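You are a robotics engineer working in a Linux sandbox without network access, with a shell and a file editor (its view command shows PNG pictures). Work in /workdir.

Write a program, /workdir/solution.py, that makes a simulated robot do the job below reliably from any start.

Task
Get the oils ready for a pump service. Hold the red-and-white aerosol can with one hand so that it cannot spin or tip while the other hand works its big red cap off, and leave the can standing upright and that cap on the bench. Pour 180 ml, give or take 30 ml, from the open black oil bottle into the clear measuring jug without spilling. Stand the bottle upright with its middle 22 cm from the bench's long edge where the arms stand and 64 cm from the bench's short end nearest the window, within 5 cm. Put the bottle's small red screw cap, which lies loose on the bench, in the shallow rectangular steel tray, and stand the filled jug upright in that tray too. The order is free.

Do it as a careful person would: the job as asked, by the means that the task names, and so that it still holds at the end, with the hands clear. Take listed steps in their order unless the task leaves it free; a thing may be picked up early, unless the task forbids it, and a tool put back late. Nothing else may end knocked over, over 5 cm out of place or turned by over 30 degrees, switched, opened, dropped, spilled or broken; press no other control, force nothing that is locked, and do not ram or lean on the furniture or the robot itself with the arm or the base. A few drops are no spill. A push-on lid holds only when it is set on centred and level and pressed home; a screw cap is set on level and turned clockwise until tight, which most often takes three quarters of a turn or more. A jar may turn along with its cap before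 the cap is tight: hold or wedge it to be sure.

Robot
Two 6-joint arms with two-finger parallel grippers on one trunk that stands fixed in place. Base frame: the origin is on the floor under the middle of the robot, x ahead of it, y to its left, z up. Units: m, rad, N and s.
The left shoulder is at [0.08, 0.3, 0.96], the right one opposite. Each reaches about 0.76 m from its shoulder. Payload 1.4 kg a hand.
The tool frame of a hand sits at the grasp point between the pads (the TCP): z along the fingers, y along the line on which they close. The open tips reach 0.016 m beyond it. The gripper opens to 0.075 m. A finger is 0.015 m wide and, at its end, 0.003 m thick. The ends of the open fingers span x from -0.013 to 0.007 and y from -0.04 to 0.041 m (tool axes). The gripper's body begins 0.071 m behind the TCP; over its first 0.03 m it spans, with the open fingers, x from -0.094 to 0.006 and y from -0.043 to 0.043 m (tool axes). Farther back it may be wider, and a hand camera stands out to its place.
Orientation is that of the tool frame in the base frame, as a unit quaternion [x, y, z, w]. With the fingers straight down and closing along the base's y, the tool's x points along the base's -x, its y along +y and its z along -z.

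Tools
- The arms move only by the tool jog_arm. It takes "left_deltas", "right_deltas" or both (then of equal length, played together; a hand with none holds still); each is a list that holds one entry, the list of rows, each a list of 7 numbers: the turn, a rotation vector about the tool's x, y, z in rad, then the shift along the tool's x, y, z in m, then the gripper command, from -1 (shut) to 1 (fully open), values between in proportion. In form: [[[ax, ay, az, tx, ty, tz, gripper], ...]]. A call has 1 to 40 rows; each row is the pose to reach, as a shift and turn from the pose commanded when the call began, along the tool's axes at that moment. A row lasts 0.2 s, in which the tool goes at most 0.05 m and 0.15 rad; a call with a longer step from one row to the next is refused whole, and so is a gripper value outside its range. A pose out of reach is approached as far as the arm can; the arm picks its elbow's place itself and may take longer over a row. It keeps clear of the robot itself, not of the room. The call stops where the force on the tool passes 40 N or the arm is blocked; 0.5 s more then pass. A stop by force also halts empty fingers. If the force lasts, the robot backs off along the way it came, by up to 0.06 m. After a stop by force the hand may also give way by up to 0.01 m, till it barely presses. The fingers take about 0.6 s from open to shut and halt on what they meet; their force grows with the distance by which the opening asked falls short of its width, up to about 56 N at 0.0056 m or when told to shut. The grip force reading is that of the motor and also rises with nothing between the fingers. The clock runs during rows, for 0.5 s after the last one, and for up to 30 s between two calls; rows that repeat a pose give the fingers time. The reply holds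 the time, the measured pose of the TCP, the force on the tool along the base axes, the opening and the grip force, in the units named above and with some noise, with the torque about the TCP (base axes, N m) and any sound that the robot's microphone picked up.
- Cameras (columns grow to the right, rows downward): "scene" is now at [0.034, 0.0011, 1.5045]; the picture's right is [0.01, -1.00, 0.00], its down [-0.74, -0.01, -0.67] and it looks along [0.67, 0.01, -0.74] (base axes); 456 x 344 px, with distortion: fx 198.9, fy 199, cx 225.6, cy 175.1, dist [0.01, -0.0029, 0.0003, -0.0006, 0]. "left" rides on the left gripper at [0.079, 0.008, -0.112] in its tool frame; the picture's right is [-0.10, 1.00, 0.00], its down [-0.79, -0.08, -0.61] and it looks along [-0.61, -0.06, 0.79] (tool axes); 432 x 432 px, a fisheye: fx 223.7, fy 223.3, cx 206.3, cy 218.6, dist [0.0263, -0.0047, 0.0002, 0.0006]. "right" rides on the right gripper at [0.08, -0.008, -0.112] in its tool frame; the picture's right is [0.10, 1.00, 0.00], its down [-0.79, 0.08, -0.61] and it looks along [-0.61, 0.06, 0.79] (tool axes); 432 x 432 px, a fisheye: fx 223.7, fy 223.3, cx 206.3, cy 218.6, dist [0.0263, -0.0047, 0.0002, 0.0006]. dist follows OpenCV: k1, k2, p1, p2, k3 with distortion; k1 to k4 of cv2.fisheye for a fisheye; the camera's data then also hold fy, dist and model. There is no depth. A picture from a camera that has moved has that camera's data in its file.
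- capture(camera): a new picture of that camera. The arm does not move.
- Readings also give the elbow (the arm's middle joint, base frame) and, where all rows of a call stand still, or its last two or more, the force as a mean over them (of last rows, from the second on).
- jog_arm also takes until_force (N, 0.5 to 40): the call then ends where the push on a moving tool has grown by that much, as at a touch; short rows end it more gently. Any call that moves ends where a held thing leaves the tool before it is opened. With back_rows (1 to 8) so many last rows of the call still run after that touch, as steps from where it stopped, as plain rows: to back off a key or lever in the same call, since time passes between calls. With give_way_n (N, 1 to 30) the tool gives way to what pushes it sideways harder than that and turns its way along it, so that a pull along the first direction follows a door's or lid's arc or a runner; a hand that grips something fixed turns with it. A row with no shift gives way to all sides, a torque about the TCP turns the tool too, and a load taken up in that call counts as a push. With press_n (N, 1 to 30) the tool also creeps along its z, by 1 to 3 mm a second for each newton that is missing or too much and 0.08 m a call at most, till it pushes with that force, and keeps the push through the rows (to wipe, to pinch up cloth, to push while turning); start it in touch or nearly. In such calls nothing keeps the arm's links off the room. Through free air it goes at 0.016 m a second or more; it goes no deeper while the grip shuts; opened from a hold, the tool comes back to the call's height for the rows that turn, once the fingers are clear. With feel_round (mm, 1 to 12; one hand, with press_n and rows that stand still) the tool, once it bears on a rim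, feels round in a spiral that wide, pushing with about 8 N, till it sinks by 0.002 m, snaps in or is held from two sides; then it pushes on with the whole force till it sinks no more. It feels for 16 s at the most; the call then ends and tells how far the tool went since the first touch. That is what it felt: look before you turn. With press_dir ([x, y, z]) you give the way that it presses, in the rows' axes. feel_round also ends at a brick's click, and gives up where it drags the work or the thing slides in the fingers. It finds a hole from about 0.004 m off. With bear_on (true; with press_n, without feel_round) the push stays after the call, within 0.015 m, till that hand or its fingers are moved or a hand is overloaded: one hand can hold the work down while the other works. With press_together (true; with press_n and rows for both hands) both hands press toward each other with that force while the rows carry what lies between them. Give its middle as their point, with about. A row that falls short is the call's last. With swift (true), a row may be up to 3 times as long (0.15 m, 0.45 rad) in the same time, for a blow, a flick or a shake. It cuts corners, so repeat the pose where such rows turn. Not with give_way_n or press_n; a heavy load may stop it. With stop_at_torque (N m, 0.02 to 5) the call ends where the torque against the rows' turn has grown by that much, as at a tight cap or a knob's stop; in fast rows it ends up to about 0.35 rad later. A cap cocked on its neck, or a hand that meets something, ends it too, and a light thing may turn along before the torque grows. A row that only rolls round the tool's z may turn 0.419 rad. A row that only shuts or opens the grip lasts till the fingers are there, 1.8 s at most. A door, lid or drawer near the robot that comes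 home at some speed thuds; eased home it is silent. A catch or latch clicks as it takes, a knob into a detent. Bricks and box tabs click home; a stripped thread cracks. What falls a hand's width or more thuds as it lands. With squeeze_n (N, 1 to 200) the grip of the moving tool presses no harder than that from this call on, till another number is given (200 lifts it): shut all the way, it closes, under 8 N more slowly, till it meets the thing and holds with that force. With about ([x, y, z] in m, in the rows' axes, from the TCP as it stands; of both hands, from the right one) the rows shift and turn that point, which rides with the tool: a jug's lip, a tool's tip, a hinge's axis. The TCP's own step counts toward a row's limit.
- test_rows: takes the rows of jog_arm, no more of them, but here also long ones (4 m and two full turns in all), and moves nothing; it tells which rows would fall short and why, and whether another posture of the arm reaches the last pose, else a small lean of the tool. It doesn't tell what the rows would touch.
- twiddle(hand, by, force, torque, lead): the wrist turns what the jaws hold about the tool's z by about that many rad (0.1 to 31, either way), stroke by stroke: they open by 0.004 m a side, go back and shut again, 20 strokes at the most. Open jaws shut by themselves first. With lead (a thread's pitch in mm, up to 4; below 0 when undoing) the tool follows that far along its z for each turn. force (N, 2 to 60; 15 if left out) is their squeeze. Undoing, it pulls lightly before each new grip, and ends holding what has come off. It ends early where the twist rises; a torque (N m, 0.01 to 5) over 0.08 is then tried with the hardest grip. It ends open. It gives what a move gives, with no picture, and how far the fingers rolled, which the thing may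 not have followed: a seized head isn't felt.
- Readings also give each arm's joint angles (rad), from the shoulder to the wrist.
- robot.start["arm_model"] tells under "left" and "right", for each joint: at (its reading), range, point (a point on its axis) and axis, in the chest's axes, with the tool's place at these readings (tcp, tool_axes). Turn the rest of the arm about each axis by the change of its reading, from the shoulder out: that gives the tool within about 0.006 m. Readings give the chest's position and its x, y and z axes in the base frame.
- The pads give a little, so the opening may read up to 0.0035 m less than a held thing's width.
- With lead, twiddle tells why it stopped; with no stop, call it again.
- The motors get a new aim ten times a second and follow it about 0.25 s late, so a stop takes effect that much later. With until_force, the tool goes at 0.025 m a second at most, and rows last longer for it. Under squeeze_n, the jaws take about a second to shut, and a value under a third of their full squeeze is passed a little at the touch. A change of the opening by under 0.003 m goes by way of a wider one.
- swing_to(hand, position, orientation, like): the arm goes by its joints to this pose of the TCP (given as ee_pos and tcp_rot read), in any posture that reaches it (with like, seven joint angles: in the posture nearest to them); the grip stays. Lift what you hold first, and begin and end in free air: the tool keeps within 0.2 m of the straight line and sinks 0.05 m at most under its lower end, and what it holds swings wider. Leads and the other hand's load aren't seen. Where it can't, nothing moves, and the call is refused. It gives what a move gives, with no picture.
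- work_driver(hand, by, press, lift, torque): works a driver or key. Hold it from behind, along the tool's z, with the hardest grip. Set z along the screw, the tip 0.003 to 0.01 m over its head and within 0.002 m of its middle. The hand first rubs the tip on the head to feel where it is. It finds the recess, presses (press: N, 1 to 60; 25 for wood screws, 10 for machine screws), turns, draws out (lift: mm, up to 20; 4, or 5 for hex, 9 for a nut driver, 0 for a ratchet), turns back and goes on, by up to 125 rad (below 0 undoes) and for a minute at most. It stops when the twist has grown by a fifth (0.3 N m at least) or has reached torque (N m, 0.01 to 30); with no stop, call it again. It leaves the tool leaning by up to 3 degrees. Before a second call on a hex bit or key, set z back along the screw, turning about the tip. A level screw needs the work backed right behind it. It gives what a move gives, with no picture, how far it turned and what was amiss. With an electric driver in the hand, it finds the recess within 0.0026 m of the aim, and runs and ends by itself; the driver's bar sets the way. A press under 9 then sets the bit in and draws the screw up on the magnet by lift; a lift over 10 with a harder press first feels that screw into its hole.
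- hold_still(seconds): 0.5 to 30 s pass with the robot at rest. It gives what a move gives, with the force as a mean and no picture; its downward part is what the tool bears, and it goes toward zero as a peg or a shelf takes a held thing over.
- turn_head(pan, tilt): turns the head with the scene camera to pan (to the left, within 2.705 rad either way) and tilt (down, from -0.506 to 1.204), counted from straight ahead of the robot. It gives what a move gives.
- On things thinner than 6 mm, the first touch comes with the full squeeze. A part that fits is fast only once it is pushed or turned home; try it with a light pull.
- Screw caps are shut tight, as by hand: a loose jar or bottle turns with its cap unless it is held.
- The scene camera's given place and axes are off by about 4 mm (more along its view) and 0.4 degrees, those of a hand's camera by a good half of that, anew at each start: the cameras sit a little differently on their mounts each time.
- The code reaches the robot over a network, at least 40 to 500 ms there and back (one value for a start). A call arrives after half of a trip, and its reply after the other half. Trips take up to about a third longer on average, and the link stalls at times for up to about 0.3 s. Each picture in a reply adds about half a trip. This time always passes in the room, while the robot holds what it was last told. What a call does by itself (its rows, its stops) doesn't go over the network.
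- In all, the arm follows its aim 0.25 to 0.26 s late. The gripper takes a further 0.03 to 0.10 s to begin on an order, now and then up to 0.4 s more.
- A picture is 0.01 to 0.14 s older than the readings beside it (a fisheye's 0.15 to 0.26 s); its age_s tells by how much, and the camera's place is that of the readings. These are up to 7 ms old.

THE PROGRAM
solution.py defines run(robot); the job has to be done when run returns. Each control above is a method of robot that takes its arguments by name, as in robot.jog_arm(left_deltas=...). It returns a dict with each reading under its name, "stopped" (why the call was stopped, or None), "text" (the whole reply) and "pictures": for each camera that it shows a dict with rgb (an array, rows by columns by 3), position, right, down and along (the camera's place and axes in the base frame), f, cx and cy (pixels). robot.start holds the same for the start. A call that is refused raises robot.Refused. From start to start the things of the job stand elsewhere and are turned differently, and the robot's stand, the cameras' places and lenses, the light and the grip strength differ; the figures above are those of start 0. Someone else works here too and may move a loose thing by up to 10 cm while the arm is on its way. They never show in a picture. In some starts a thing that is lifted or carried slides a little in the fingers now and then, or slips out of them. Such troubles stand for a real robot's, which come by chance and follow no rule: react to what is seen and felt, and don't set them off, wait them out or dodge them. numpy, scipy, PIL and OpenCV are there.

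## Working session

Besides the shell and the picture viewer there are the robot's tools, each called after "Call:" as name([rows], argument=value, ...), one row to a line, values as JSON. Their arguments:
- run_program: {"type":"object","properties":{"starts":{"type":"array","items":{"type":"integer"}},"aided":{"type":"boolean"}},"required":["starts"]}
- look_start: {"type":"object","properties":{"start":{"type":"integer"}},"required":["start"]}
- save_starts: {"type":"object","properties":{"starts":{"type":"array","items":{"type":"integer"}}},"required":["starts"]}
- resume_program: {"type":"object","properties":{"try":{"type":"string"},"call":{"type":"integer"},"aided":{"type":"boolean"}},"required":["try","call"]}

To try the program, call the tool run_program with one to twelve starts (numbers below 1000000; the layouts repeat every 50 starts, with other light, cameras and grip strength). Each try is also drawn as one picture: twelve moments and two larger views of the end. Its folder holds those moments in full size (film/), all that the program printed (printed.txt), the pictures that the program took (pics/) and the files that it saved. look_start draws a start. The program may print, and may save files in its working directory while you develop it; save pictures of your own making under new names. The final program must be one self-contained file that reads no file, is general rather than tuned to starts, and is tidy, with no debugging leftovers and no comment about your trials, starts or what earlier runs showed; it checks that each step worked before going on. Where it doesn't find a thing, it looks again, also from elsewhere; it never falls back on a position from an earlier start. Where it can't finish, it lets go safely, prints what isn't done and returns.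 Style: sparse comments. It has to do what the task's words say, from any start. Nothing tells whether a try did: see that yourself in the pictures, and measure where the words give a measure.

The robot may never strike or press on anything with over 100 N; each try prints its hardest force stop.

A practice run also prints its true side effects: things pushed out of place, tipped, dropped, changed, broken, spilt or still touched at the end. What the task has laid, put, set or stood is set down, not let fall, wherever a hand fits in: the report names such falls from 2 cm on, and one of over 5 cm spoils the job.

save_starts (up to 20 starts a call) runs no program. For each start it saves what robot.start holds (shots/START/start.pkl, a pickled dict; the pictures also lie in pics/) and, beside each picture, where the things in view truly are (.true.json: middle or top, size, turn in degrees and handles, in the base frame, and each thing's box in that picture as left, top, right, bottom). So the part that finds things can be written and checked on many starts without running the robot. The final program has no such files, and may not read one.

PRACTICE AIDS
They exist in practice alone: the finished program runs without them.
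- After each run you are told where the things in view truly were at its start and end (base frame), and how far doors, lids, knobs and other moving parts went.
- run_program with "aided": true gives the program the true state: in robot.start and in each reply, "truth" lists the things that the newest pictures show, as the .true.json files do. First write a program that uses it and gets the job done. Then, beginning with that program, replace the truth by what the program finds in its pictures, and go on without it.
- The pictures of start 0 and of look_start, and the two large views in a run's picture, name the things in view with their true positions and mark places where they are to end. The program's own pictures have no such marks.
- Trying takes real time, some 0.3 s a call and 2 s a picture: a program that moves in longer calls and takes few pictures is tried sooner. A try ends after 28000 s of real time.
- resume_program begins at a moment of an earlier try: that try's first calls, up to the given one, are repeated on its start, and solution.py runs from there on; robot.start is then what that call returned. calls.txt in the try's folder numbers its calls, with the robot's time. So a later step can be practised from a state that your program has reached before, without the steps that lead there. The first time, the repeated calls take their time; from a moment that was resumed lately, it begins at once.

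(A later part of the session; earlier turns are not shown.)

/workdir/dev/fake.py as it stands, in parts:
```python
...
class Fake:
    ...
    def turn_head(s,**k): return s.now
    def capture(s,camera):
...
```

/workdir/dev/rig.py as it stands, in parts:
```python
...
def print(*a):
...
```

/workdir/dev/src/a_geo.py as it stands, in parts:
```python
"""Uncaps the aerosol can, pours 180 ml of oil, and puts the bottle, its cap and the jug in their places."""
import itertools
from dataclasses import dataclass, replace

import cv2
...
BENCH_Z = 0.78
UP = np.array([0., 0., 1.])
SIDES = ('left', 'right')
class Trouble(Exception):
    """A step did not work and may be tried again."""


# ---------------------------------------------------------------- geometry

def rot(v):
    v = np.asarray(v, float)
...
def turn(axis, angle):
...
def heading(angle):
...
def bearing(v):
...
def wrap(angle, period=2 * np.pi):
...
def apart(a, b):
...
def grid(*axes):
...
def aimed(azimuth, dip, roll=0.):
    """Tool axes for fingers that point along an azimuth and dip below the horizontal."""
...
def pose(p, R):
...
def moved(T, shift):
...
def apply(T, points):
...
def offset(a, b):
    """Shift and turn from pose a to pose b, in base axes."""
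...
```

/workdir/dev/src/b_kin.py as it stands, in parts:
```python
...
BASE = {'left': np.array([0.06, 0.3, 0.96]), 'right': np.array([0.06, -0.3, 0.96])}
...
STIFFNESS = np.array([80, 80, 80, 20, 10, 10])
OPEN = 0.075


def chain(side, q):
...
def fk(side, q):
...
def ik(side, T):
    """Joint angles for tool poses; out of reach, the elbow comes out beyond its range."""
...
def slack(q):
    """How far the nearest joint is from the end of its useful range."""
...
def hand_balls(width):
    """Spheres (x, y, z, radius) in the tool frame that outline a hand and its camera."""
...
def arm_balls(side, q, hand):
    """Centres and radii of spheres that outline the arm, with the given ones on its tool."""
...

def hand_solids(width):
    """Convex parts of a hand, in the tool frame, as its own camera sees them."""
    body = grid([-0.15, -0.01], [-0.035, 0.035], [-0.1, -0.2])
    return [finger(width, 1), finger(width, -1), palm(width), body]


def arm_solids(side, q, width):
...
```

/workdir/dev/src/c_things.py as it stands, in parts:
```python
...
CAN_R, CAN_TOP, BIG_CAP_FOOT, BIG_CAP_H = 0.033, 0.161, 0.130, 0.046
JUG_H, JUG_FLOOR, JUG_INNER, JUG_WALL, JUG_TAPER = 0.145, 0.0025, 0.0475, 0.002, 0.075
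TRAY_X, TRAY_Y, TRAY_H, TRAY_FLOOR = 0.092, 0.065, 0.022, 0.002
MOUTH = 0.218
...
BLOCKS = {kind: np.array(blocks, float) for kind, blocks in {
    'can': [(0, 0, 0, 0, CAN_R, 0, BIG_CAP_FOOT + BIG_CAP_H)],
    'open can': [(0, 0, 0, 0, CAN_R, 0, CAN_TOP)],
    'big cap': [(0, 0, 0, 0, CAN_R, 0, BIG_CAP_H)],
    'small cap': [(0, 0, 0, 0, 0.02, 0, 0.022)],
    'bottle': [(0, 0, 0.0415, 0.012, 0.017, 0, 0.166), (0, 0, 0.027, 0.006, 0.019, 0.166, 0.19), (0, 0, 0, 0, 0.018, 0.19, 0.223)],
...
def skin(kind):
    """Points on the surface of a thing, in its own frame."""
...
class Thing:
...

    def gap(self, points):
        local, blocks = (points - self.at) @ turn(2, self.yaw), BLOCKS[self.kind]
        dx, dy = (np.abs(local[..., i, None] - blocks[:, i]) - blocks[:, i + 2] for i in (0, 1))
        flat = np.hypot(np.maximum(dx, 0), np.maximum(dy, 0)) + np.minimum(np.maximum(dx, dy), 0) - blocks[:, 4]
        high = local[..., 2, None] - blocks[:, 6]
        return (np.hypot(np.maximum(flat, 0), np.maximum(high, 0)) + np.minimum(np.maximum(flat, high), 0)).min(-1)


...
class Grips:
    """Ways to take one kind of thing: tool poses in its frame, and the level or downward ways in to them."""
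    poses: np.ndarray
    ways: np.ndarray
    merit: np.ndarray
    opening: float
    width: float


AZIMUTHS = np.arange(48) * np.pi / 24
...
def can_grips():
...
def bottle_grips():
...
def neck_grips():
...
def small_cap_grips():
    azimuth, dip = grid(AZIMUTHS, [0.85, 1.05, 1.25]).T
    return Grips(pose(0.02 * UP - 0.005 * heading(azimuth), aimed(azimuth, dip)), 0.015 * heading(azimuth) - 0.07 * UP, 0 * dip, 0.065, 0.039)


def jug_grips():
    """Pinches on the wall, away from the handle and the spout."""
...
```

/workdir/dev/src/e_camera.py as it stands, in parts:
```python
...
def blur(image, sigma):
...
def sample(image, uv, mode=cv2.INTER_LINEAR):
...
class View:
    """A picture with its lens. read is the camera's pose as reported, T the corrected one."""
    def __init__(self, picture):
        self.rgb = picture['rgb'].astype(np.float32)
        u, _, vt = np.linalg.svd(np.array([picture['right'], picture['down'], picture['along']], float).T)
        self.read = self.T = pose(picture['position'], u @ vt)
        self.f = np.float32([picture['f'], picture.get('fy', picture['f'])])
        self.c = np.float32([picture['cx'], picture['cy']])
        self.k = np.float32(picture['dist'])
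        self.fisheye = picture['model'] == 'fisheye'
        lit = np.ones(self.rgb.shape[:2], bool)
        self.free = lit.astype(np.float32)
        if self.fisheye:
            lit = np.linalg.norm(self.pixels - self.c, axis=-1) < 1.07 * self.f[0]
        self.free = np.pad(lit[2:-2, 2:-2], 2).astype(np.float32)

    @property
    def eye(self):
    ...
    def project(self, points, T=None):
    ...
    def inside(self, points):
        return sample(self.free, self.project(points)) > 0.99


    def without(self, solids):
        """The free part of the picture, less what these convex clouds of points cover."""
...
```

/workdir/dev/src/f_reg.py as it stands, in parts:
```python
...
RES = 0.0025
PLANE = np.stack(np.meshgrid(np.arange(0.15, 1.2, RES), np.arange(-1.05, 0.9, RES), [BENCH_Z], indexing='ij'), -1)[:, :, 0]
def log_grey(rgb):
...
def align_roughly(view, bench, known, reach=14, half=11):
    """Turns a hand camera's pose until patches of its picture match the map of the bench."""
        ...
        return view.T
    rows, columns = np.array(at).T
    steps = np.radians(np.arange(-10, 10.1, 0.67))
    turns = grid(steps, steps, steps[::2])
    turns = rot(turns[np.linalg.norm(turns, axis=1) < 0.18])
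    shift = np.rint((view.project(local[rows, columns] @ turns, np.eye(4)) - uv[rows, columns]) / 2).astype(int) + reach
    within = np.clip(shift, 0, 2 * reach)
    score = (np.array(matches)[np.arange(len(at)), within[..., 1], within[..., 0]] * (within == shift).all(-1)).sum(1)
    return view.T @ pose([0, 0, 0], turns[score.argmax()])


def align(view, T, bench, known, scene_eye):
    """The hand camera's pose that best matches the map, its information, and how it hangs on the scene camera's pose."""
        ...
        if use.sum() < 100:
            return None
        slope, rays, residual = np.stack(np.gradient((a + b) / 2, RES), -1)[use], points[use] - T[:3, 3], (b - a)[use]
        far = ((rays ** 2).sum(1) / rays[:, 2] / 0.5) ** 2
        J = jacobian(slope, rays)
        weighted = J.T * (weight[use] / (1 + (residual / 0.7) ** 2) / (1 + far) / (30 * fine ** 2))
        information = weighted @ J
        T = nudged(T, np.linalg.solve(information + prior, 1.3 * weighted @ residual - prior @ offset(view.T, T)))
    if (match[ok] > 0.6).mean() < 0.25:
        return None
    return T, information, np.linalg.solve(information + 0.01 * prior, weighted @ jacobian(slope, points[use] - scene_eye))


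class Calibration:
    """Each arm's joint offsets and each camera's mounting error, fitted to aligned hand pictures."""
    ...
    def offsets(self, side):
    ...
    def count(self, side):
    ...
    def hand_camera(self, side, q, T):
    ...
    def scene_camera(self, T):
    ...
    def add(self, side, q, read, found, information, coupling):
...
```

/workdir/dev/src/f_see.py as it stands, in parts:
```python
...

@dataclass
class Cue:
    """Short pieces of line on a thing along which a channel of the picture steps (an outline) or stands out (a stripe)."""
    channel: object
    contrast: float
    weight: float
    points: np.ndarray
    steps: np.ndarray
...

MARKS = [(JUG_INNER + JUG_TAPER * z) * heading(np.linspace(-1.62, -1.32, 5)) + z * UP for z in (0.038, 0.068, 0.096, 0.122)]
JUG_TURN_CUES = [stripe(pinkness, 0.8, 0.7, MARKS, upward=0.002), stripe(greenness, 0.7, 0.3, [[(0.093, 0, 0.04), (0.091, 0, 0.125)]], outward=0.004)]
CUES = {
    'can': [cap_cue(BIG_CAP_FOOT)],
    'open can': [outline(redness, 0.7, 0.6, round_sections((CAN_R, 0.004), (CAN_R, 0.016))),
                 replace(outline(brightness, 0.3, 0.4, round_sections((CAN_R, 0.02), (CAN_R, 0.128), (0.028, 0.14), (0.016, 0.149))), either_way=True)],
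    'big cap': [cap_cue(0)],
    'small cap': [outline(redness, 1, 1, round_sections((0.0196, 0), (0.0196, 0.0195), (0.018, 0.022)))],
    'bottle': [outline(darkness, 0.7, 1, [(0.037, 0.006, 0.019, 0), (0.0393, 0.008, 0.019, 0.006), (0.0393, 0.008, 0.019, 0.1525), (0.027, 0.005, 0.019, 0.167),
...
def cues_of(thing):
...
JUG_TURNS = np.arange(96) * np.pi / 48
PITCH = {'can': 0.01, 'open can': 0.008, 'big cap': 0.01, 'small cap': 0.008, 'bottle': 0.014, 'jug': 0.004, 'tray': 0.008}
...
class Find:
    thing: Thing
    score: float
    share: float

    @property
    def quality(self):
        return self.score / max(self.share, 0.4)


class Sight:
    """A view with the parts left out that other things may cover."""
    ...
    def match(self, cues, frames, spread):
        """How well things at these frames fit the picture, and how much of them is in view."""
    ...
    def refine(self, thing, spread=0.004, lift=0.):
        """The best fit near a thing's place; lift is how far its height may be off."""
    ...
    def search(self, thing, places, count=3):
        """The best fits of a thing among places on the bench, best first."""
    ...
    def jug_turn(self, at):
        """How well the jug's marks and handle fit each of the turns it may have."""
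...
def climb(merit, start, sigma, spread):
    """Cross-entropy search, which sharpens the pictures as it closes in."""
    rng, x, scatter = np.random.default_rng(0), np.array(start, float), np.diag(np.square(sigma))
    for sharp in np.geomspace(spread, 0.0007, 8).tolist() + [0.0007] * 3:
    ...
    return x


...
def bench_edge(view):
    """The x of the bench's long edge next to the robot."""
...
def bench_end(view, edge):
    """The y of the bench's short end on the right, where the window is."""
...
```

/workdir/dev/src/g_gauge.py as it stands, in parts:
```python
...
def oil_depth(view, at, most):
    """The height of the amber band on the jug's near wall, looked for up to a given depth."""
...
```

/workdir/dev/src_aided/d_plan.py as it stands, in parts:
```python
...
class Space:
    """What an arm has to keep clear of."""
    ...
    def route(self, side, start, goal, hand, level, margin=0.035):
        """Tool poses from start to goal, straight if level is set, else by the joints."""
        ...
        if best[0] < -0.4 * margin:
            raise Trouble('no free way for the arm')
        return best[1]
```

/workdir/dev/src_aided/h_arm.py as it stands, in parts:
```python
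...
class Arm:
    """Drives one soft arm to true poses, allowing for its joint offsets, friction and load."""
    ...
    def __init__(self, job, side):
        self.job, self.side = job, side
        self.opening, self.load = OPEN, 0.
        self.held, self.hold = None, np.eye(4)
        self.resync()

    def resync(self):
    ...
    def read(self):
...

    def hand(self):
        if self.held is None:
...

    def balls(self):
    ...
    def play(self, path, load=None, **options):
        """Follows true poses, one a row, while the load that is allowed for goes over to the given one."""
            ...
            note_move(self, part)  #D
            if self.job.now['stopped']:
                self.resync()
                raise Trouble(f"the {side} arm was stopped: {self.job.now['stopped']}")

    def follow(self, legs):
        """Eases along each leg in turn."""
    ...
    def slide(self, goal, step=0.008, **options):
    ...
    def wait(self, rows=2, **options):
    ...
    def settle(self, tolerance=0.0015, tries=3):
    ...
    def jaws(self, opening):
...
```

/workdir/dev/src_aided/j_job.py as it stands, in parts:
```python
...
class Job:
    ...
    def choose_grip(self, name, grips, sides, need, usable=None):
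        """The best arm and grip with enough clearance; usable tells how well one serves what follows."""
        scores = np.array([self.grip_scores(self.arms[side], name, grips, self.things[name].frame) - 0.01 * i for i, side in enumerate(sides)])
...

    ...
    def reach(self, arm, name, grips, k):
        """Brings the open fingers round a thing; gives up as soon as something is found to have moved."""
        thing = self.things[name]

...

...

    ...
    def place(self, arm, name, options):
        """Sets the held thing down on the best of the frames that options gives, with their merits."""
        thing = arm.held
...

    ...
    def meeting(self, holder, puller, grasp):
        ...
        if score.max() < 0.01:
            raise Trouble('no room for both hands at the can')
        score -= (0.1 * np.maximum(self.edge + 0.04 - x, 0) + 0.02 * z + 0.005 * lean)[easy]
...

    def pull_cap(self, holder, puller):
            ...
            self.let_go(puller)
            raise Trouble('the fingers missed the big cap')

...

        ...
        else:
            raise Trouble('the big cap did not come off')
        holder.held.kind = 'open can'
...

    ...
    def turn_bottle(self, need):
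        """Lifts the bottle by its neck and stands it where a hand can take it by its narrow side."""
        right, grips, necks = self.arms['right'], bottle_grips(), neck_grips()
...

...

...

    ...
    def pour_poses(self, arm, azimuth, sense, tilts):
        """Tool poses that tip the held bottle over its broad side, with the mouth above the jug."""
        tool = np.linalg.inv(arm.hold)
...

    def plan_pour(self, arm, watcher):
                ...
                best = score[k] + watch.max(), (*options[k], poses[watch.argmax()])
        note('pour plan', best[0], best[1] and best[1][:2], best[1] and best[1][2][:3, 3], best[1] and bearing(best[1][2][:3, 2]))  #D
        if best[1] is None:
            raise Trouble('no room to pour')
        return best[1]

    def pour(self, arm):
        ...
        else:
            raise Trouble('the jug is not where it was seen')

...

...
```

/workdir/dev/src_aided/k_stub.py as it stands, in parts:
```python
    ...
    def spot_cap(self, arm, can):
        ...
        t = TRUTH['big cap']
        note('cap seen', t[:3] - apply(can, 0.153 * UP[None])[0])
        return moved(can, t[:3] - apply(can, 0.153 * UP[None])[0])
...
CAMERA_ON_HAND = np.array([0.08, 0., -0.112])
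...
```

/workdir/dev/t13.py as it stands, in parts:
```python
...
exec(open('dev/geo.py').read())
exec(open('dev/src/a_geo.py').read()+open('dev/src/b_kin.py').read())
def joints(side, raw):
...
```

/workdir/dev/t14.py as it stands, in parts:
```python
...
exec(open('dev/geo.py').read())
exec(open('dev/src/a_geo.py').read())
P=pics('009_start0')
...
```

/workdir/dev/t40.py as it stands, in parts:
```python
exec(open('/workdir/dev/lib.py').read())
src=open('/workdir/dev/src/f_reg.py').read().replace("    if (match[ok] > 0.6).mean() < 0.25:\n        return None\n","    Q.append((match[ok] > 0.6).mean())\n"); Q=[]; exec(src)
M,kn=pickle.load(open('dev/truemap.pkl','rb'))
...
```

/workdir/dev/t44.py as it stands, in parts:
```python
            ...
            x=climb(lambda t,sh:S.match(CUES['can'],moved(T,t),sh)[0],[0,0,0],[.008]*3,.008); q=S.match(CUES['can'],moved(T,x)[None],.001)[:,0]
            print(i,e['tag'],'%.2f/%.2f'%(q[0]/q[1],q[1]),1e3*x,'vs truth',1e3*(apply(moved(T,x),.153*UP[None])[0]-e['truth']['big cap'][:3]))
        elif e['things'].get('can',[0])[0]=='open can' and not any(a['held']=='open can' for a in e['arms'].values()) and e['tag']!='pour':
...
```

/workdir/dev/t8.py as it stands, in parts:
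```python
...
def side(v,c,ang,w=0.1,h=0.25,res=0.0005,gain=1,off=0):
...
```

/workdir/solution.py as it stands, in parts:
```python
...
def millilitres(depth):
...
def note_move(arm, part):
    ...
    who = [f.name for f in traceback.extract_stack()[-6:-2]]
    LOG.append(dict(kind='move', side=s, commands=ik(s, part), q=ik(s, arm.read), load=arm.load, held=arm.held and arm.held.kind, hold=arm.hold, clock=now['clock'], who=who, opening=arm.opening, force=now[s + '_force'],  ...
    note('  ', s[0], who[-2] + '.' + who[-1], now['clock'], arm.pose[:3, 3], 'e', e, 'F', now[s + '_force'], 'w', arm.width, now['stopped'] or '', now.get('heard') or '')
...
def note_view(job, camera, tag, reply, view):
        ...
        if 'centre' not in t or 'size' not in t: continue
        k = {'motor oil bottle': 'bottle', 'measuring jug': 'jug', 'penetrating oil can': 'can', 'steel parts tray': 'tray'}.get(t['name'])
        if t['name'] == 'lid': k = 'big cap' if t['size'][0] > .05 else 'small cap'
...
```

```bash
cd /workdir; mkdir -p dev/old; mv dev/src/k_stub.py dev/old/; cp dev/src/j_job.py dev/old/j_job1.py
python - <<'EOF'
p='dev/src/a_geo.py'; s=open(p).read()
s=s.replace('''    """A step did not work and may be tried again."""
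''','''    """A step did not work and may be tried again."""


class Cramped(Trouble):
    """No way was found with the clearance asked for."""
''').replace("import itertools\nfrom dataclasses","import itertools\nfrom collections import Counter\nfrom dataclasses")
open(p,'w').write(s)
p='dev/src/b_kin.py'; s=open(p).read()
s=s.replace("OPEN = 0.075\n","OPEN = 0.075\nCAMERA_ON_HAND = np.array([0.08, 0., -0.112])\n").replace("\n\n\n\ndef hand_solids","\n\n\ndef hand_solids")
open(p,'w').write(s+"\n")
p='dev/src/c_things.py'; s=open(p).read()
s=s.replace('''@dataclass
class Thing:
    kind: str
    at: np.ndarray
    yaw: float = 0.
    oil: float = 0.
''','''@dataclass(eq=False)
class Thing:
    """at is the middle of its foot, oil the depth in it, and sure whether a hand camera has last seen it there."""
    kind: str
    at: np.ndarray
    yaw: float = 0.
    oil: float = 0.
    sure: bool = False
''').replace('''    def gap(self, points):
        local''','''    @property
    def middle(self):
        return self.at + 0.5 * BLOCKS[self.kind][:, 6].max() * UP

    def gap(self, points):
        local''').replace("    width: float\n","    width: float\n    tolerance: float = 0.005\n")
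s=s.replace("0 * dip, 0.065, 0.039)","0 * dip, 0.065, 0.0385, 0.0025)")
open(p,'w').write(s)
p='dev/src/d_plan.py'; s=open(p).read()
s=s.replace("raise Trouble('no free way","raise Cramped('no free way")
open(p,'w').write(s)
p='dev/src/e_camera.py'; s=open(p).read()
s=s.replace("self.project(points)) > 0.99\n\n\n","self.project(points)) > 0.99\n\n").replace("        self.free = np.pad(lit[2:-2, 2:-2], 2).astype(np.float32)\n","        self.free, self.covers = np.pad(lit[2:-2, 2:-2], 2).astype(np.float32), []\n")
open(p,'w').write(s+"\n")
p='dev/src/f_reg.py'; s=open(p).read()
s=s.replace("    if (match[ok] > 0.6).mean() < 0.25:\n        return None\n","    note('   match', (match[ok] > 0.6).mean())  #D\n    if (match[ok] > 0.6).mean() < 0.2:\n        return None\n")
s=s.replace("    return view.T @ pose([0, 0, 0], turns[score.argmax()])","    return view.T @ pose([0, 0, 0], turns[score.argmax()])")
open(p,'w').write(s)
p='dev/src/f_see.py'; s=open(p).read()
s=s.replace("np.linspace(-1.62, -1.32, 5)","np.linspace(-1.65, -1.35, 5)")
open(p,'w').write(s)
p='dev/src/h_arm.py'; s=open(p).read()
s=s.replace('''        self.opening, self.load = OPEN, 0.
        self.held, self.hold = None, np.eye(4)
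''','''        self.opening, self.clearance, self.load = OPEN, OPEN, 0.
        self.held, self.hold, self.grip, self.way = None, np.eye(4), 0., None
''').replace('''    def hand(self):''','''    @property
    def gripping(self):
        return self.held is not None and abs(self.width - self.grip) < 0.008

    def hand(self):''').replace('''            if self.job.now['stopped']:
                self.resync()
                raise Trouble(f"the {side} arm was stopped: {self.job.now['stopped']}")
''','''            stop = self.job.now['stopped']
            if stop:
                self.resync()
                if 'left the tool' in stop and self.job.other(self).gripping == (self.job.other(self).held is not None):
                    self.grip = np.inf
                raise Trouble(f'the {side} arm was stopped: {stop}')
''')
open(p,'w').write(s)
EOF
cat > dev/src/i_look.py <<'EOF'


# ---------------------------------------------------------------- keeping track of the bench

LEAST = {'can': 0.28, 'open can': 0.24, 'big cap': 0.28, 'small cap': 0.3, 'bottle': 0.27, 'jug': 0.25, 'tray': 0.3}


class Lookout:
    """Knows where the things are, and moves the arms about to keep it so."""

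    def __init__(self, robot):
        self.robot, self.now = robot, robot.start
        self.calibration = Calibration()
        self.arms = {side: Arm(self, side) for side in SIDES}
        self.things, self.clutter = {}, []
        self.votes = np.zeros(len(JUG_TURNS))

    def other(self, arm):
        return self.arms[SIDES[arm.side == 'left']]

    def holder(self, name):
        return next((arm for arm in self.arms.values() if arm.held is not None and arm.held is self.things.get(name)), None)

    def standing(self, without=None):
        return [thing for name, thing in self.things.items() if thing is not without and not self.holder(name)]

    def space(self, arm, without=None):
        return Space(self.standing(without) + self.clutter, self.other(arm).balls())

    def in_tray(self, thing, margin=0.):
        tray = self.things.get('tray')
        return tray not in (None, thing) and (np.abs((thing.at - tray.at) @ turn(2, tray.yaw))[:2] < np.array([TRAY_X, TRAY_Y]) - margin).all()

    def travel(self, arm, goal):
        arm.follow(self.space(arm).route(arm.side, arm.aim, goal, arm.hand(), arm.held is not None))

    def park(self, arm):
        rest = fk(arm.side, [1.1 if arm.side == 'left' else -1.1, -0.3, 1.7, 0.9, 0, 0])
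        if np.abs(offset(arm.aim, rest)).max() > 0.05:
            arm.trim = np.zeros(6)
            self.travel(arm, rest)

    def vantages(self, arm, point, azimuths, ranges, elevations, steeper=0.2):
        """Hand poses whose camera sees a point a little below the fingertips, and how good each is."""
        azimuth, distance, elevation = grid(azimuths, ranges, elevations).T
        eyes = point - distance[:, None] * aimed(azimuth, elevation)[..., 2]
        R = aimed(azimuth, elevation + steeper)
        poses = pose(eyes - R @ CAMERA_ON_HAND, R)
        score = self.space(arm).rate(arm.side, poses[:, None], arm.hand(), 0.05)
        sight = eyes[:, None] + (point - eyes)[:, None] * np.linspace(0, 0.9, 12)[:, None]
        others = Space([thing for thing in self.standing() if apart(thing.at, point) > 0.02 and thing.kind != 'tray'])
        return poses, np.where(score > 0.01, score - 0.5 * np.maximum(0.05 - others.gap(sight, 0), 0), -1)

    def overlook(self, arm, point, azimuth, elevation=0.75, distance=0.27):
        azimuths = azimuth + np.linspace(-1.2, 1.2, 13)
        ranges, elevations = [0.27, 0.32, 0.38], [0.5, 0.65, 0.8, 0.95]
        poses, score = self.vantages(arm, point, azimuths, ranges, elevations)
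        score -= np.abs(grid(azimuths, ranges, elevations) - [azimuth, distance, elevation]) @ [0.015, 0.05, 0.02]
        if score.max() < -0.5:
            raise Cramped('no place to look from')
        note('overlook', *grid(azimuths, ranges, elevations)[score.argmax()])  #D
        self.travel(arm, poses[score.argmax()])
        arm.wait(1)

    def snap(self, arm=None):
        """A picture from a hand's camera, or from the head's, with what the robot itself covers of it."""
        camera = arm.side if arm else 'scene'
        reply = self.robot.capture(camera=camera)
        view = View(reply['pictures'][camera])
        if arm:
            view.T = self.calibration.hand_camera(camera, arm.q, view.read)
            view.free = view.without([apply(view.T @ np.linalg.inv(view.read) @ arm.read, part) for part in hand_solids(arm.width)])
        else:
            view.T = self.calibration.scene_camera(view.read)
        for each in self.arms.values():
            if each is not arm:
                view.covers += arm_solids(each.side, ik(each.side, each.pose), each.width)
            if each.held is not None:
                view.covers.append(apply(each.pose @ each.hold, skin(each.held.kind)))
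        note_view(self, camera, reply, view)  #D
        return view

    def solids(self, without=None):
        return [apply(thing.frame, skin(thing.kind)) for thing in self.standing(without) if thing.kind not in ('jug', 'tray')]

    def sight(self, view, thing):
        far = np.linalg.norm(thing.middle - view.eye) + 0.03
        return Sight(view, [cover for cover in view.covers + self.solids(thing) if np.linalg.norm(cover.mean(0) - view.eye) < far])

    def bench_map(self):
        """The bench's top as the head's camera saw it at the start, and where it was in view."""
        self.scene.T = self.calibration.scene_camera(self.scene.read)
        known = (PLANE[..., 0] > self.edge + 0.01) & (PLANE[..., 0] < self.edge + 0.9) & (PLANE[..., 1] > self.end + 0.02) & self.scene.inside(PLANE)
        return sample(log_grey(self.scene.rgb), self.scene.project(PLANE), cv2.INTER_CUBIC), known

    def register(self, arm, view):
        """Aligns a hand's picture with the bench's map and learns the arm's errors from it."""
        bench, known = self.bench_map()
        free, view.free = view.free, view.without(view.covers + self.solids())
        found = self.calibration.count(arm.side) > 1 and align(view, view.T, bench, known, self.scene.eye)
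        found = found or align(view, align_roughly(view, bench, known), bench, known, self.scene.eye)
        view.free = free
        if not found:
            note('register failed')  #D
            return False
        note('register', offset(view.T, found[0]) * [1, 1, 1, .0573, .0573, .0573])  #D
        before = self.calibration.offsets(arm.side).copy()
        self.calibration.add(arm.side, arm.q, view.read, found[0], found[1], found[2] @ np.kron(np.eye(2), self.scene.T[:3, :3]))
        arm.aim = fk(arm.side, ik(arm.side, arm.aim) + self.calibration.offsets(arm.side) - before)
        view.T = self.calibration.hand_camera(arm.side, arm.q, view.read)
        LOG[-1]['T'] = view.T  #D
        return True

    def vacant(self, thing, places):
        """The places on the bench where no other thing stands."""
        others = Space([other for other in self.standing(thing) if other.kind != 'tray'])
        room = 0.015 if thing.kind == 'tray' else 0.6 * BLOCKS[thing.kind][0, 2:5].max()
        return places[(others.gap(places[:, None], room) > 0) & (places[:, 0] > self.edge)]

    def candidates(self, view, thing):
        """Where in the arms' reach the head's camera sees something like this thing."""
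        pitch = PITCH[thing.kind]
        places = grid(np.arange(self.edge + 0.02, self.edge + 0.37, pitch), np.arange(-0.55, 0.55, pitch), [BENCH_Z])
        finds = Sight(view, view.covers + self.solids(thing)).search(thing, self.vacant(thing, places), 4)
        note('candidates', thing.kind, *[told(find) for find in finds])  #D
        return [find.thing for find in finds if find.quality > LEAST[thing.kind]]

    def track(self, sight, thing, lift=0.):
        """The thing's best fit: near its place, or else as far off as someone may have moved it."""
        def around(radius):
            steps = grid(*[np.arange(-radius, radius + 1e-6, PITCH[thing.kind])] * 2, [0])
            return thing.at + steps[np.linalg.norm(steps, axis=1) <= radius]

        least = LEAST[thing.kind]
        find = sight.search(thing, around(0.02), 2)[0] if thing.kind == 'jug' else sight.refine(thing, 0.006, lift)
        if find.quality < least + 0.1:
            far = sight.search(thing, self.vacant(thing, around(0.135)))[0]
            note('   far', told(far))  #D
            if far.share > 0.5 and far.quality > max(least, find.quality) + (0.08 if apart(far.thing.at, thing.at) > 0.025 else 0):
                return far
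        return find

    def lean_votes(self, strength):
        self.votes = strength * np.exp(-(wrap(JUG_TURNS - self.things['jug'].yaw) / 0.15) ** 2)

    def vote(self, sight, jug):
        """Adds a view's say on which way the jug is turned, and tells whether that is settled."""
        self.votes = self.votes + sight.jug_turn(jug.at)
        jug.yaw = JUG_TURNS[self.votes.argmax()]
        return self.votes.max() - self.votes[np.abs(wrap(JUG_TURNS - jug.yaw)) > 0.4].max() > 0.3

    def update(self, view, thing, trust, lift=0.):
        """Takes a thing's place from a view, as far as that is trusted. Tells whether it is 'there', 'moved', 'missing' or 'hidden'."""
        sight, least = self.sight(view, thing), LEAST[thing.kind]
        if not lift:
            thing.at[2] = BENCH_Z + TRAY_FLOOR * self.in_tray(thing)
        if sight.match(cues_of(thing), thing.frame[None], 0.002)[1, 0] < (0.3 if trust == 1 else 0.55):
            return 'hidden'
        find = self.track(sight, thing, lift)
        note('  ', thing.kind, told(find), 'shift', find.thing.at - thing.at, 'trust', trust)  #D
        if find.quality < least:
            return 'missing' if trust == 1 or find.quality < 0.5 * least else 'hidden'
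        shift, twist = find.thing.at - thing.at, wrap(find.thing.yaw - thing.yaw, np.pi)
        moved_off = np.linalg.norm(shift) > 0.025 or abs(twist) > 0.3
        share = 1 if moved_off else trust
        thing.at, thing.yaw = thing.at + share * shift, thing.yaw + share * twist
        if moved_off and thing.kind == 'jug':
            self.lean_votes(0.1)
        if moved_off or trust:
            thing.sure = trust > 0 and (thing.kind != 'jug' or self.vote(sight, thing))
        return 'moved' if moved_off else 'there'

    def review(self, arm, focus=None, head=True):
        """Looks over the bench with a hand's camera and the head's; tells whether all is as it was thought to be."""
        view = self.snap(arm)
        trust = 0.5 * (arm.held is None and self.register(arm, view))
        states = {thing: self.update(view, thing, 1 if thing is focus else trust) if thing is focus or np.linalg.norm(thing.middle - view.eye) < 0.45 else 'hidden'
                  for thing in self.standing()}
        if states.get(focus) == 'hidden':
            states[focus] = 'missing'
        if head and 'hidden' in states.values():
            view = self.snap()
            states.update({thing: self.update(view, thing, 0) for thing, state in states.items() if state == 'hidden'})
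        for thing, state in states.items():
            thing.sure &= state != 'missing'
        note('review', *[f'{t.kind}:{s}' for t, s in states.items() if s in ('moved', 'missing')])  #D
        return not {'moved', 'missing'} & set(states.values())

    def confirm(self, arm, thing):
        """A close look that refines a thing's place as this hand sees it."""
        state = self.update(self.snap(arm), thing, 1, 0.004)
        thing.sure &= state == 'there'
        return state == 'there'

    def locate(self, thing):
        """Looks for a thing at its last place from several sides, then wherever the head's camera sees its like."""
        free = [arm for arm in self.arms.values() if arm.held is None]

        def seen():
            arm = min(free, key=lambda arm: apart(BASE[arm.side], thing.at))
            if len(free) == 2:
                self.park(self.other(arm))
            for azimuth in np.array([0, -1.3, 0.9, -0.6]) * np.sign(BASE[arm.side][1]):
                self.overlook(arm, thing.middle, azimuth, 0.85)
                before = self.votes
                self.review(arm, thing, head=False)
                if thing.sure or (azimuth and self.votes is before):
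                    break
            return thing.sure

        if not free or seen():
            return thing.sure
        last = thing.at, thing.yaw
        for arm in free:
            self.park(arm)
        for guess in self.candidates(self.snap(), thing):
            thing.at, thing.yaw = guess.at, guess.yaw
            if apart(guess.at, last[0]) > 0.03 and seen():
                return True
        thing.at, thing.yaw = last
        return False

    def clear_doubts(self):
        for thing in self.standing():
            if not thing.sure and not self.locate(thing):
                note('NOT FOUND', thing.kind)  #D
                if thing.kind in ('jug', 'tray'):
                    raise Trouble(f'the {thing.kind} was not found')

    def look_about(self):
        """Finds the bench's edges and, roughly, the things, with the head's camera."""
        self.now = self.robot.turn_head(pan=-0.5, tilt=0.95)
        self.now = self.robot.hold_still(seconds=0.5)
        aside = self.snap()
        self.now = self.robot.turn_head(pan=0, tilt=1.0)
        self.now = self.robot.hold_still(seconds=0.5)
        views = [self.snap() for _ in range(3)]
        scene = self.scene = views[-1]
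        scene.rgb = np.mean([view.rgb for view in views], 0)
        self.edge = bench_edge(scene)
        self.end = (bench_end(scene, self.edge) + bench_end(aside, self.edge)) / 2
        self.goal = np.array([self.edge + 0.22, self.end + 0.64, BENCH_Z])
        note('edges', np.array([self.edge - TRUTH.get('edge', 0), self.end - TRUTH.get('end', 0)]))  #D
        self.things = {}
        for kind in ('can', 'bottle', 'small cap', 'tray', 'jug'):
            guesses = self.candidates(scene, Thing(kind, self.goal))
            if not guesses:
                raise Trouble(f'the {kind} was not found')
            self.things[kind] = guesses[0]
        scene.free = scene.without(scene.covers + self.solids())

    def calibrate(self, arm):
        sign = np.sign(BASE[arm.side][1])
        for y, azimuth in ((0.3, 0), (0.06, -1.3), (0.08, -0.3), (0.3, 0.7), (0.2, -0.8), (0.4, -0.3), (0.15, 0.3)):
            self.overlook(arm, np.array([self.edge + 0.17, sign * y, BENCH_Z + 0.06]), sign * azimuth, 0.85, 0.33)
            self.review(arm, head=False)
            if self.calibration.count(arm.side) >= 4:
                break
        self.park(arm)
        if self.calibration.count(arm.side) < 2:
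            raise Trouble(f"the {arm.side} hand's pictures do not match the bench")

    def survey(self):
        self.look_about()
        self.clutter = [Thing('clutter', np.array([self.edge, 0, BENCH_Z]))]
        for arm in self.arms.values():
            self.calibrate(arm)
        self.clear_doubts()
        far = np.max([thing.at for thing in self.things.values()], 0)
        self.clutter = [Thing('clutter', np.array([far[0] + 0.17, 0, BENCH_Z])), Thing('clutter', np.array([0, far[1] + 0.2, BENCH_Z]), np.pi / 2)]
EOF
cat > dev/src/j_hand.py <<'EOF'


# ---------------------------------------------------------------- picking up and setting down

WEIGHT = {'can': 3.4, 'open can': 3.3, 'bottle': 4.6, 'jug': 1.45, 'small cap': 0., 'big cap': 0.}
ML_WEIGHT = 0.0086


def spots_round(centre, radii):
    steps = np.vstack([[0, 0, 0]] + [r * heading(AZIMUTHS[::4]) for r in radii])
    return np.r_[centre[:2], BENCH_Z] + steps, np.linalg.norm(steps, axis=1)


def frames_at(spots, merit, yaws):
    return pose(spots[:, None], turn(2, yaws)).reshape(-1, 4, 4), np.repeat(merit, len(yaws))


def approaches(tools, ways):
    return np.stack([moved(tools, -back * ways) for back in (1, 0.5, 0)] + [moved(tools, 0.04 * UP)], 1)


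class Handler(Lookout):
    @property
    def poured(self):
        return millilitres(self.things['jug'].oil) if 'jug' in self.things else 0.

    def weight(self, thing):
        return WEIGHT[thing.kind] + ML_WEIGHT * self.poured * {'bottle': -1, 'jug': 1}.get(thing.kind, 0)

    def choose_grip(self, thing, grips, sides, need, usable=None):
        """The best arm and grip with enough clearance; usable tells how well one serves what follows."""
        paths, hand = approaches(thing.frame @ grips.poses, grips.ways @ thing.frame[:3, :3].T), hand_balls(grips.opening)
        scores = np.array([self.space(self.arms[side], thing).rate(side, paths, hand) + grips.merit - 0.01 * i for i, side in enumerate(sides)])
        best = need, None
        for i, k in np.array(np.unravel_index(np.argsort(-scores, None), scores.shape)).T:
            if scores[i, k] <= best[0]:
                break
            score = min(scores[i, k], usable(self.arms[sides[i]], k)) if usable else scores[i, k]
            if score > best[0]:
                best = score, (self.arms[sides[i]], k)
        note('grip', thing.kind, best[0], best[1] and (best[1][0].side, best[1][1]))  #D
        return best[1]

    def pick(self, thing, grips, sides, need, usable=None):
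        for _ in range(4):
            self.clear_doubts()
            if not thing.sure:
                break
            choice = self.choose_grip(thing, grips, sides, need, usable)
            if choice is None:
                raise Cramped(f'no room to take the {thing.kind}')
            arm, k = choice
            self.park(self.other(arm))
            if self.reach(arm, thing, grips, k):
                self.close(arm, thing, grips, k)
                return arm
        raise Trouble(f'the {thing.kind} is not where it was seen')

    def reach(self, arm, thing, grips, k):
        """Brings the open fingers round a thing; gives up as soon as something is found to have moved."""
        def stage(back):
            return moved(thing.frame @ grips.poses[k], -back * thing.frame[:3, :3] @ grips.ways[k])

        arm.opening = arm.clearance = grips.opening
        self.overlook(arm, thing.middle, bearing(stage(0)[:3, 2]))
        if not self.review(arm, thing):
            return False
        self.travel(arm, stage(1))
        start = arm.aim
        for back in (0.45, 0):
            arm.settle()
            arm.wait(1)
            if not self.confirm(arm, thing):
                arm.slide(start, 0.012)
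                return False
            if back:
                arm.slide(stage(1))
            arm.way = grips.ways[k] @ grips.poses[k, :3, :3]
            arm.slide(stage(back))
        arm.settle(0.003, 1)
        return True

    def close(self, arm, thing, grips, k):
        arm.jaws(0.)
        note('closed', thing.kind, arm.width)  #D
        if abs(arm.width - grips.width) > grips.tolerance:
            thing.sure = False
            raise Trouble(f'the fingers missed the {thing.kind}')
        nominal = np.linalg.inv(grips.poses[k])
        arm.held, arm.grip = thing, arm.width
        arm.hold = moved(nominal, (np.linalg.inv(arm.pose) @ thing.frame - nominal)[:3, 3] * [1, 0, 1])
        arm.aim = thing.frame @ np.linalg.inv(arm.hold)
        arm.slide(moved(arm.aim, 0.01 * UP), 0.002, load=self.weight(thing))
        arm.slide(moved(arm.aim, 0.02 * UP))
        arm.settle(0.004, 2)
        self.snap(arm)  #D

    def let_go(self, arm):
        arm.held, arm.load = None, 0.
        arm.jaws(arm.clearance)
        way, arm.way = arm.way, None
        arm.slide(moved(arm.aim, -arm.aim[:3, :3] @ way), 0.012)
        arm.trim = np.zeros(6)

    def place_scores(self, arm, thing, frames, hold, way, opening):
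        tools, space = frames @ np.linalg.inv(hold), self.space(arm, thing)
        score = space.rate(arm.side, approaches(tools, tools[:, :3, :3] @ way), hand_balls(opening))
        some = score > -0.02
        score[some] = np.minimum(score[some], 0.16 * score[some].clip(0) + space.gap(apply(frames[some], skin(thing.kind)), 0))
        return score

    def usable(self, thing, grips, options, bonus):
        """A rating of grips by the best place that each lets the thing be set down in."""
        def rate(arm, k):
            T, (frames, merit) = grips.poses[k], options()
            return (self.place_scores(arm, thing, frames, np.linalg.inv(T), grips.ways[k] @ T[:3, :3], grips.opening) + merit).max() + bonus
        return rate

    def place(self, arm, options):
        """Sets the held thing down on the best of the frames that options gives, with their merits."""
        thing = arm.held
        for _ in range(3):
            frames, merit = options()
            score = self.place_scores(arm, thing, frames, arm.hold, arm.way, arm.clearance)
            if score.max() < -0.01:
                raise Cramped(f'no room to set the {thing.kind} down')
            frame = frames[np.where(score >= -0.01, score + merit, -1).argmax()]
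            note('place', thing.kind, (score + merit).max(), frame[:3, 3])  #D
            tool = frame @ np.linalg.inv(arm.hold)
            self.travel(arm, moved(tool, 0.04 * UP))
            arm.settle(0.002)
            if self.review(arm):
                break
            self.clear_doubts()
        else:
            raise Trouble(f'the place for the {thing.kind} could not be made sure of')
        arm.slide(moved(tool, 0.012 * UP))
        arm.settle(0.002, 2)
        arm.slide(moved(tool, -0.003 * UP), 0.004)
        arm.wait(3, load=0.)
        self.snap(arm)  #D
        thing.at, thing.yaw, thing.sure = frame[:3, 3].copy(), bearing(frame[:3, 0]), True
        if thing.kind == 'jug':
            self.lean_votes(0.5)
        self.let_go(arm)
        self.snap(arm)  #D

    def free_places(self, thing, near=None):
        """Bare spots on the bench, out of the way of all that is still to be done."""
        others = self.standing(thing)
        ys = [other.at[1] for other in others]
        spots = grid(self.edge + np.arange(0.06, 0.3, 0.03), np.arange(min(ys) - 0.1, max(ys) + 0.05, 0.03), [BENCH_Z])
        room = np.minimum(Space(others + self.clutter).gap(spots[:, None], CAN_R), np.linalg.norm(spots - self.goal, axis=1) - 0.13)
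        bench, _ = self.bench_map()
        contrast = cv2.dilate(np.abs(blur(bench, 1) - blur(bench, 12)), cv2.getStructuringElement(cv2.MORPH_ELLIPSE, (41, 41)))
        room -= 0.3 * np.maximum(sample(contrast, ((spots - PLANE[0, 0]) / RES)[:, [1, 0]]) - 0.25, 0)
        room -= np.array([self.in_tray(replace(thing, at=spot)) for spot in spots])
        best = np.argsort(-room)[:32]
        return frames_at(spots[best], 0.4 * (np.minimum(room[best], 0.1) - 0.1), AZIMUTHS[::2])

    def recover(self):
        """Takes note of what has slipped out of a hand, and takes the empty hands away."""
        for arm in self.arms.values():
            if arm.held is not None and not arm.gripping:
                thing, frame = arm.held, arm.pose @ arm.hold
                thing.at, thing.yaw, thing.sure = np.r_[frame[:2, 3], BENCH_Z], bearing(frame[:3, 0]), False
                if thing.kind == 'jug':
                    self.lean_votes(0.1)
                arm.held, arm.load = None, 0.
                arm.resync()
        for arm in self.arms.values():
            if arm.held is None and arm.way is not None:
                self.let_go(arm)
        for arm in self.arms.values():
            if arm.held is None:
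                self.park(arm)
EOF
git mv 2>/dev/null; rm dev/src/j_job.py
cat > dev/src/k_job.py <<'EOF'


# ---------------------------------------------------------------- the job

TARGET_ML = 180


class Job(Handler):
    # The can

    def can_places(self):
        spots, distance = spots_round(self.can_home, [0.015, 0.03])
        crowding = np.maximum(0.13 - np.linalg.norm(spots - self.goal, axis=1), 0)
        frames, merit = frames_at(spots, -0.3 * distance - 0.6 * crowding, np.array([0, -0.2, 0.2]))
        return frames, merit - merit.max() - 0.02 * np.abs(bearing(frames[:, :3, 0]))

    def meeting(self, holder, puller, grasp):
        """The holder's pose that lets both hands reach the can; grasp is the puller's pose on the can."""
        sign = 1 if holder.side == 'right' else -1
        x, y, z, azimuth, lean = grid(np.arange(0.26, 0.5, 0.04), [-0.14, -0.08, -0.02, 0.04], np.arange(0.87, 1.08, 0.04),
                                      np.arange(1.3, 2.05, 0.15), [0.15, 0.3, 0.45]).T
        frames = pose(np.c_[x, sign * y, z], turn(2, sign * azimuth) @ turn(1, lean) @ turn(2, -bearing(np.linalg.inv(holder.hold)[:3, 2])))
        held, pulls, axis = frames @ np.linalg.inv(holder.hold), frames @ grasp, frames[:, :3, 2]
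        back = frames[:, :3, :3] @ heading(bearing(grasp[:3, 2]))
        holds, pulls = np.stack([held, moved(held, -0.06 * axis)], 1), np.stack([moved(pulls, -0.09 * back), pulls, moved(pulls, 0.1 * axis)], 1)
        easy = (slack(ik(holder.side, holds)).min(1) > 0.15) & (slack(ik(puller.side, pulls)).min(1) > 0.15)
        space = Space(self.standing() + self.clutter)
        score = np.minimum(space.rate(holder.side, holds[easy], holder.hand(), 0.05), space.rate(puller.side, pulls[easy], hand_balls(OPEN), 0.05))
        if score.max() < 0.01:
            raise Cramped('no room for both hands at the can')
        score -= (0.1 * np.maximum(self.edge + 0.04 - x, 0) + 0.02 * z + 0.005 * lean)[easy]
        note('meet', score.max(), frames[easy][score.argmax(), :3, 3], lean[easy][score.argmax()])  #D
        return held[easy][score.argmax()]

    def spot_cap(self, arm, can):
        """The held can's frame, shifted to where this hand sees its cap."""
        arm.wait(1)
        sight = Sight(self.snap(arm))
        shift = climb(lambda trials, sharp: sight.match(CUES['can'], moved(can, trials), sharp)[0], np.zeros(3), [0.009] * 3, 0.008)
        find = Find(None, *sight.match(CUES['can'], moved(can, shift)[None], 0.001)[:, 0])
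        note('cap seen', find.quality, find.share, shift)  #D
        if find.quality < LEAST['can']:
            raise Trouble('the big cap was not seen on the can')
        return moved(can, shift)

    def pull_cap(self, holder, puller):
        azimuth = bearing(np.linalg.inv(holder.hold)[:3, 2]) + np.pi
        grasp = pose((BIG_CAP_FOOT + 0.028) * UP - 0.007 * heading(azimuth), aimed(azimuth, 0.7))
        self.travel(holder, self.meeting(holder, puller, grasp))
        holder.settle(0.003)
        can = holder.pose @ holder.hold
        way, axis = 0.09 * can[:3, :3] @ heading(azimuth), can[:3, 2]
        puller.opening = puller.clearance = OPEN
        self.travel(puller, moved(can @ grasp, -way))
        puller.way = way @ puller.aim[:3, :3]
        for back in (0.5, 0):
            puller.settle()
            can = self.spot_cap(puller, can)
            puller.slide(moved(can @ grasp, -back * way))
        puller.settle(0.003, 1)
        self.snap(puller)  #D
        puller.jaws(0.)
        note('closed', 'big cap', puller.width)  #D
        if abs(puller.width - 2 * CAN_R) > 0.005:
            raise Trouble('the fingers missed the big cap')

        def span():
            return (puller.pose - holder.pose)[:3, 3] @ axis

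        before, puller.grip = span(), puller.width
        for arm, pull in itertools.islice(itertools.cycle([(puller, 0.03), (holder, -0.022)]), 8):
            arm.slide(moved(arm.aim, pull * axis), 0.005)
            if span() - before > 0.065:
                break
        if span() - before < 0.05 or abs(puller.width - puller.grip) > 0.008 or not holder.gripping:
            raise Trouble('the big cap did not come off')
        holder.held.kind = 'open can'
        puller.held = self.things['big cap'] = Thing('big cap', can[:3, 3])
        puller.hold = np.linalg.inv(moved(grasp, -BIG_CAP_FOOT * UP))
        puller.way = np.array([0.02, 0, -0.07]) @ aimed(0., 0.7)
        self.snap(puller)  #D
        puller.slide(moved(puller.aim, -way), 0.015)

    def uncap(self, need):
        can = self.things['can']
        if can.kind == 'can':
            holder = self.holder('can')
            if holder is None:
                holder = self.pick(can, can_grips(), ('right', 'left'), need)
                self.can_home = can.at.copy()
            self.pull_cap(holder, self.other(holder))
        if holder := self.holder('can'):
            self.park(self.other(holder))
            self.place(holder, self.can_places)
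            self.park(holder)
        if puller := self.holder('big cap'):
            self.place(puller, lambda: self.free_places(self.things['big cap']))
            self.park(puller)

    # The bottle

    def bottle_places(self):
        spots, distance = spots_round(self.goal, [0.013, 0.025])
        return frames_at(spots, -0.45 * distance, AZIMUTHS)

    def turn_bottle(self, need):
        """Lifts the bottle by its neck and stands it where a hand can take it by its narrow side."""
        bottle, right, grips, necks = self.things['bottle'], self.arms['right'], bottle_grips(), neck_grips()
        spots = np.vstack([spots_round(centre, [0.04, 0.08])[0] for centre in (bottle.at, self.goal)])
        spots = spots[spots[:, 0] > self.edge + 0.08]
        frames, merit = frames_at(spots, -0.08 * np.linalg.norm(spots - bottle.at, axis=1), AZIMUTHS[::2])
        space, paths = self.space(right, bottle), approaches(frames @ grips.poses[1], frames[:, :3, :3] @ grips.ways[1])
        ease = np.minimum(space.rate('right', paths, hand_balls(OPEN)), space.gap(apply(frames, skin('bottle')), 0)) + merit
        best = np.argsort(-ease)[:40]
        options = np.concatenate([frames[best], frames[best] @ pose([0, 0, 0], turn(2, np.pi))]), np.tile(ease[best] - 0.04, 2)
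        arm = self.holder('bottle') or self.pick(bottle, necks, ('right',), need, self.usable(bottle, necks, lambda: options, 0.01))
        self.place(arm, lambda: options)

    def take_bottle(self, need):
        bottle, arm = self.things['bottle'], self.holder('bottle')
        if arm and arm.grip > 0.045:
            return arm
        self.clear_doubts()
        if arm or self.choose_grip(bottle, bottle_grips(), ('right',), need + 0.003) is None:
            self.turn_bottle(need)
        return self.pick(bottle, bottle_grips(), ('right',), need - 0.003)

    def pour_poses(self, arm, azimuth, sense, tilts):
        """Tool poses that tip the held bottle over its broad side, with the mouth above the jug."""
        tool = np.linalg.inv(arm.hold)
        tool = pose([0, 0, 0], turn(2, -np.pi * (tool[0, 2] < 0))) @ tool
        across = sense * heading(azimuth + np.pi / 2)
        upright = np.cos(np.minimum(tilts, np.pi / 2))[:, None]
        mouth = self.things['jug'].at + (JUG_H + 0.075 + 0.1 * upright ** 2) * UP - (0.024 + 0.1 * np.maximum(1 - tilts[:, None] / 0.8, 0)) * across
        R = turn(2, azimuth) @ turn(0, -sense * tilts)
        return pose(mouth - R @ (MOUTH * UP), R) @ tool

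    def plan_pour(self, arm, watcher):
        """Which way the bottle is tipped, and from where the other hand's camera watches the level."""
        tilts, jug = np.radians([0, 25, 50, 70, 90, 107]), self.things['jug']
        options = grid(AZIMUTHS - np.pi, [1, -1])
        paths = np.array([self.pour_poses(arm, azimuth, sense, tilts) for azimuth, sense in options])
        score = Space(self.standing() + self.clutter).rate(arm.side, paths, arm.hand(), 0.02)
        score += Space(self.standing(jug) + self.clutter).rate(arm.side, paths, arm.hand(), 0.05)
        poses, sight = self.vantages(watcher, jug.at + 0.02 * UP, AZIMUTHS, [0.28, 0.32], [0.36, 0.45], 0.33)
        sight -= np.tile([0, 0.004, 0.004, 0.008], len(AZIMUTHS))
        good = np.argsort(-sight)[:40]
        poses, sight, best = poses[good], sight[good], (0, None)
        for k in np.argsort(-score):
            if score[k] + sight[0] <= best[0]:
                break
            centres, radii = arm_balls(arm.side, ik(arm.side, paths[k]), arm.hand())
            swept = Space([], (centres.reshape(-1, 3), np.tile(radii, len(tilts))))
            watch = np.minimum(sight, swept.rate(watcher.side, poses[:, None], watcher.hand(), 0.05))
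            if min(score[k], watch.max()) > 0.005 and score[k] + watch.max() > best[0]:
                best = score[k] + watch.max(), (*options[k], poses[watch.argmax()])
        note('pour plan', best[0], best[1] and best[1][:2], best[1] and best[1][2][:3, 3], best[1] and bearing(best[1][2][:3, 2]))  #D
        if best[1] is None:
            raise Cramped('no room to pour')
        return best[1]

    def line_up(self, arm, watcher):
        """Brings the bottle and the watching hand to the jug; gives the way to tip and the jug as the watcher sees it."""
        jug, watcher.opening = self.things['jug'], OPEN
        for _ in range(4):
            self.clear_doubts()
            azimuth, sense, post = self.plan_pour(arm, watcher)
            self.overlook(watcher, jug.middle, bearing(post[:3, 2]))
            if not self.review(watcher, jug):
                continue
            self.travel(watcher, post)
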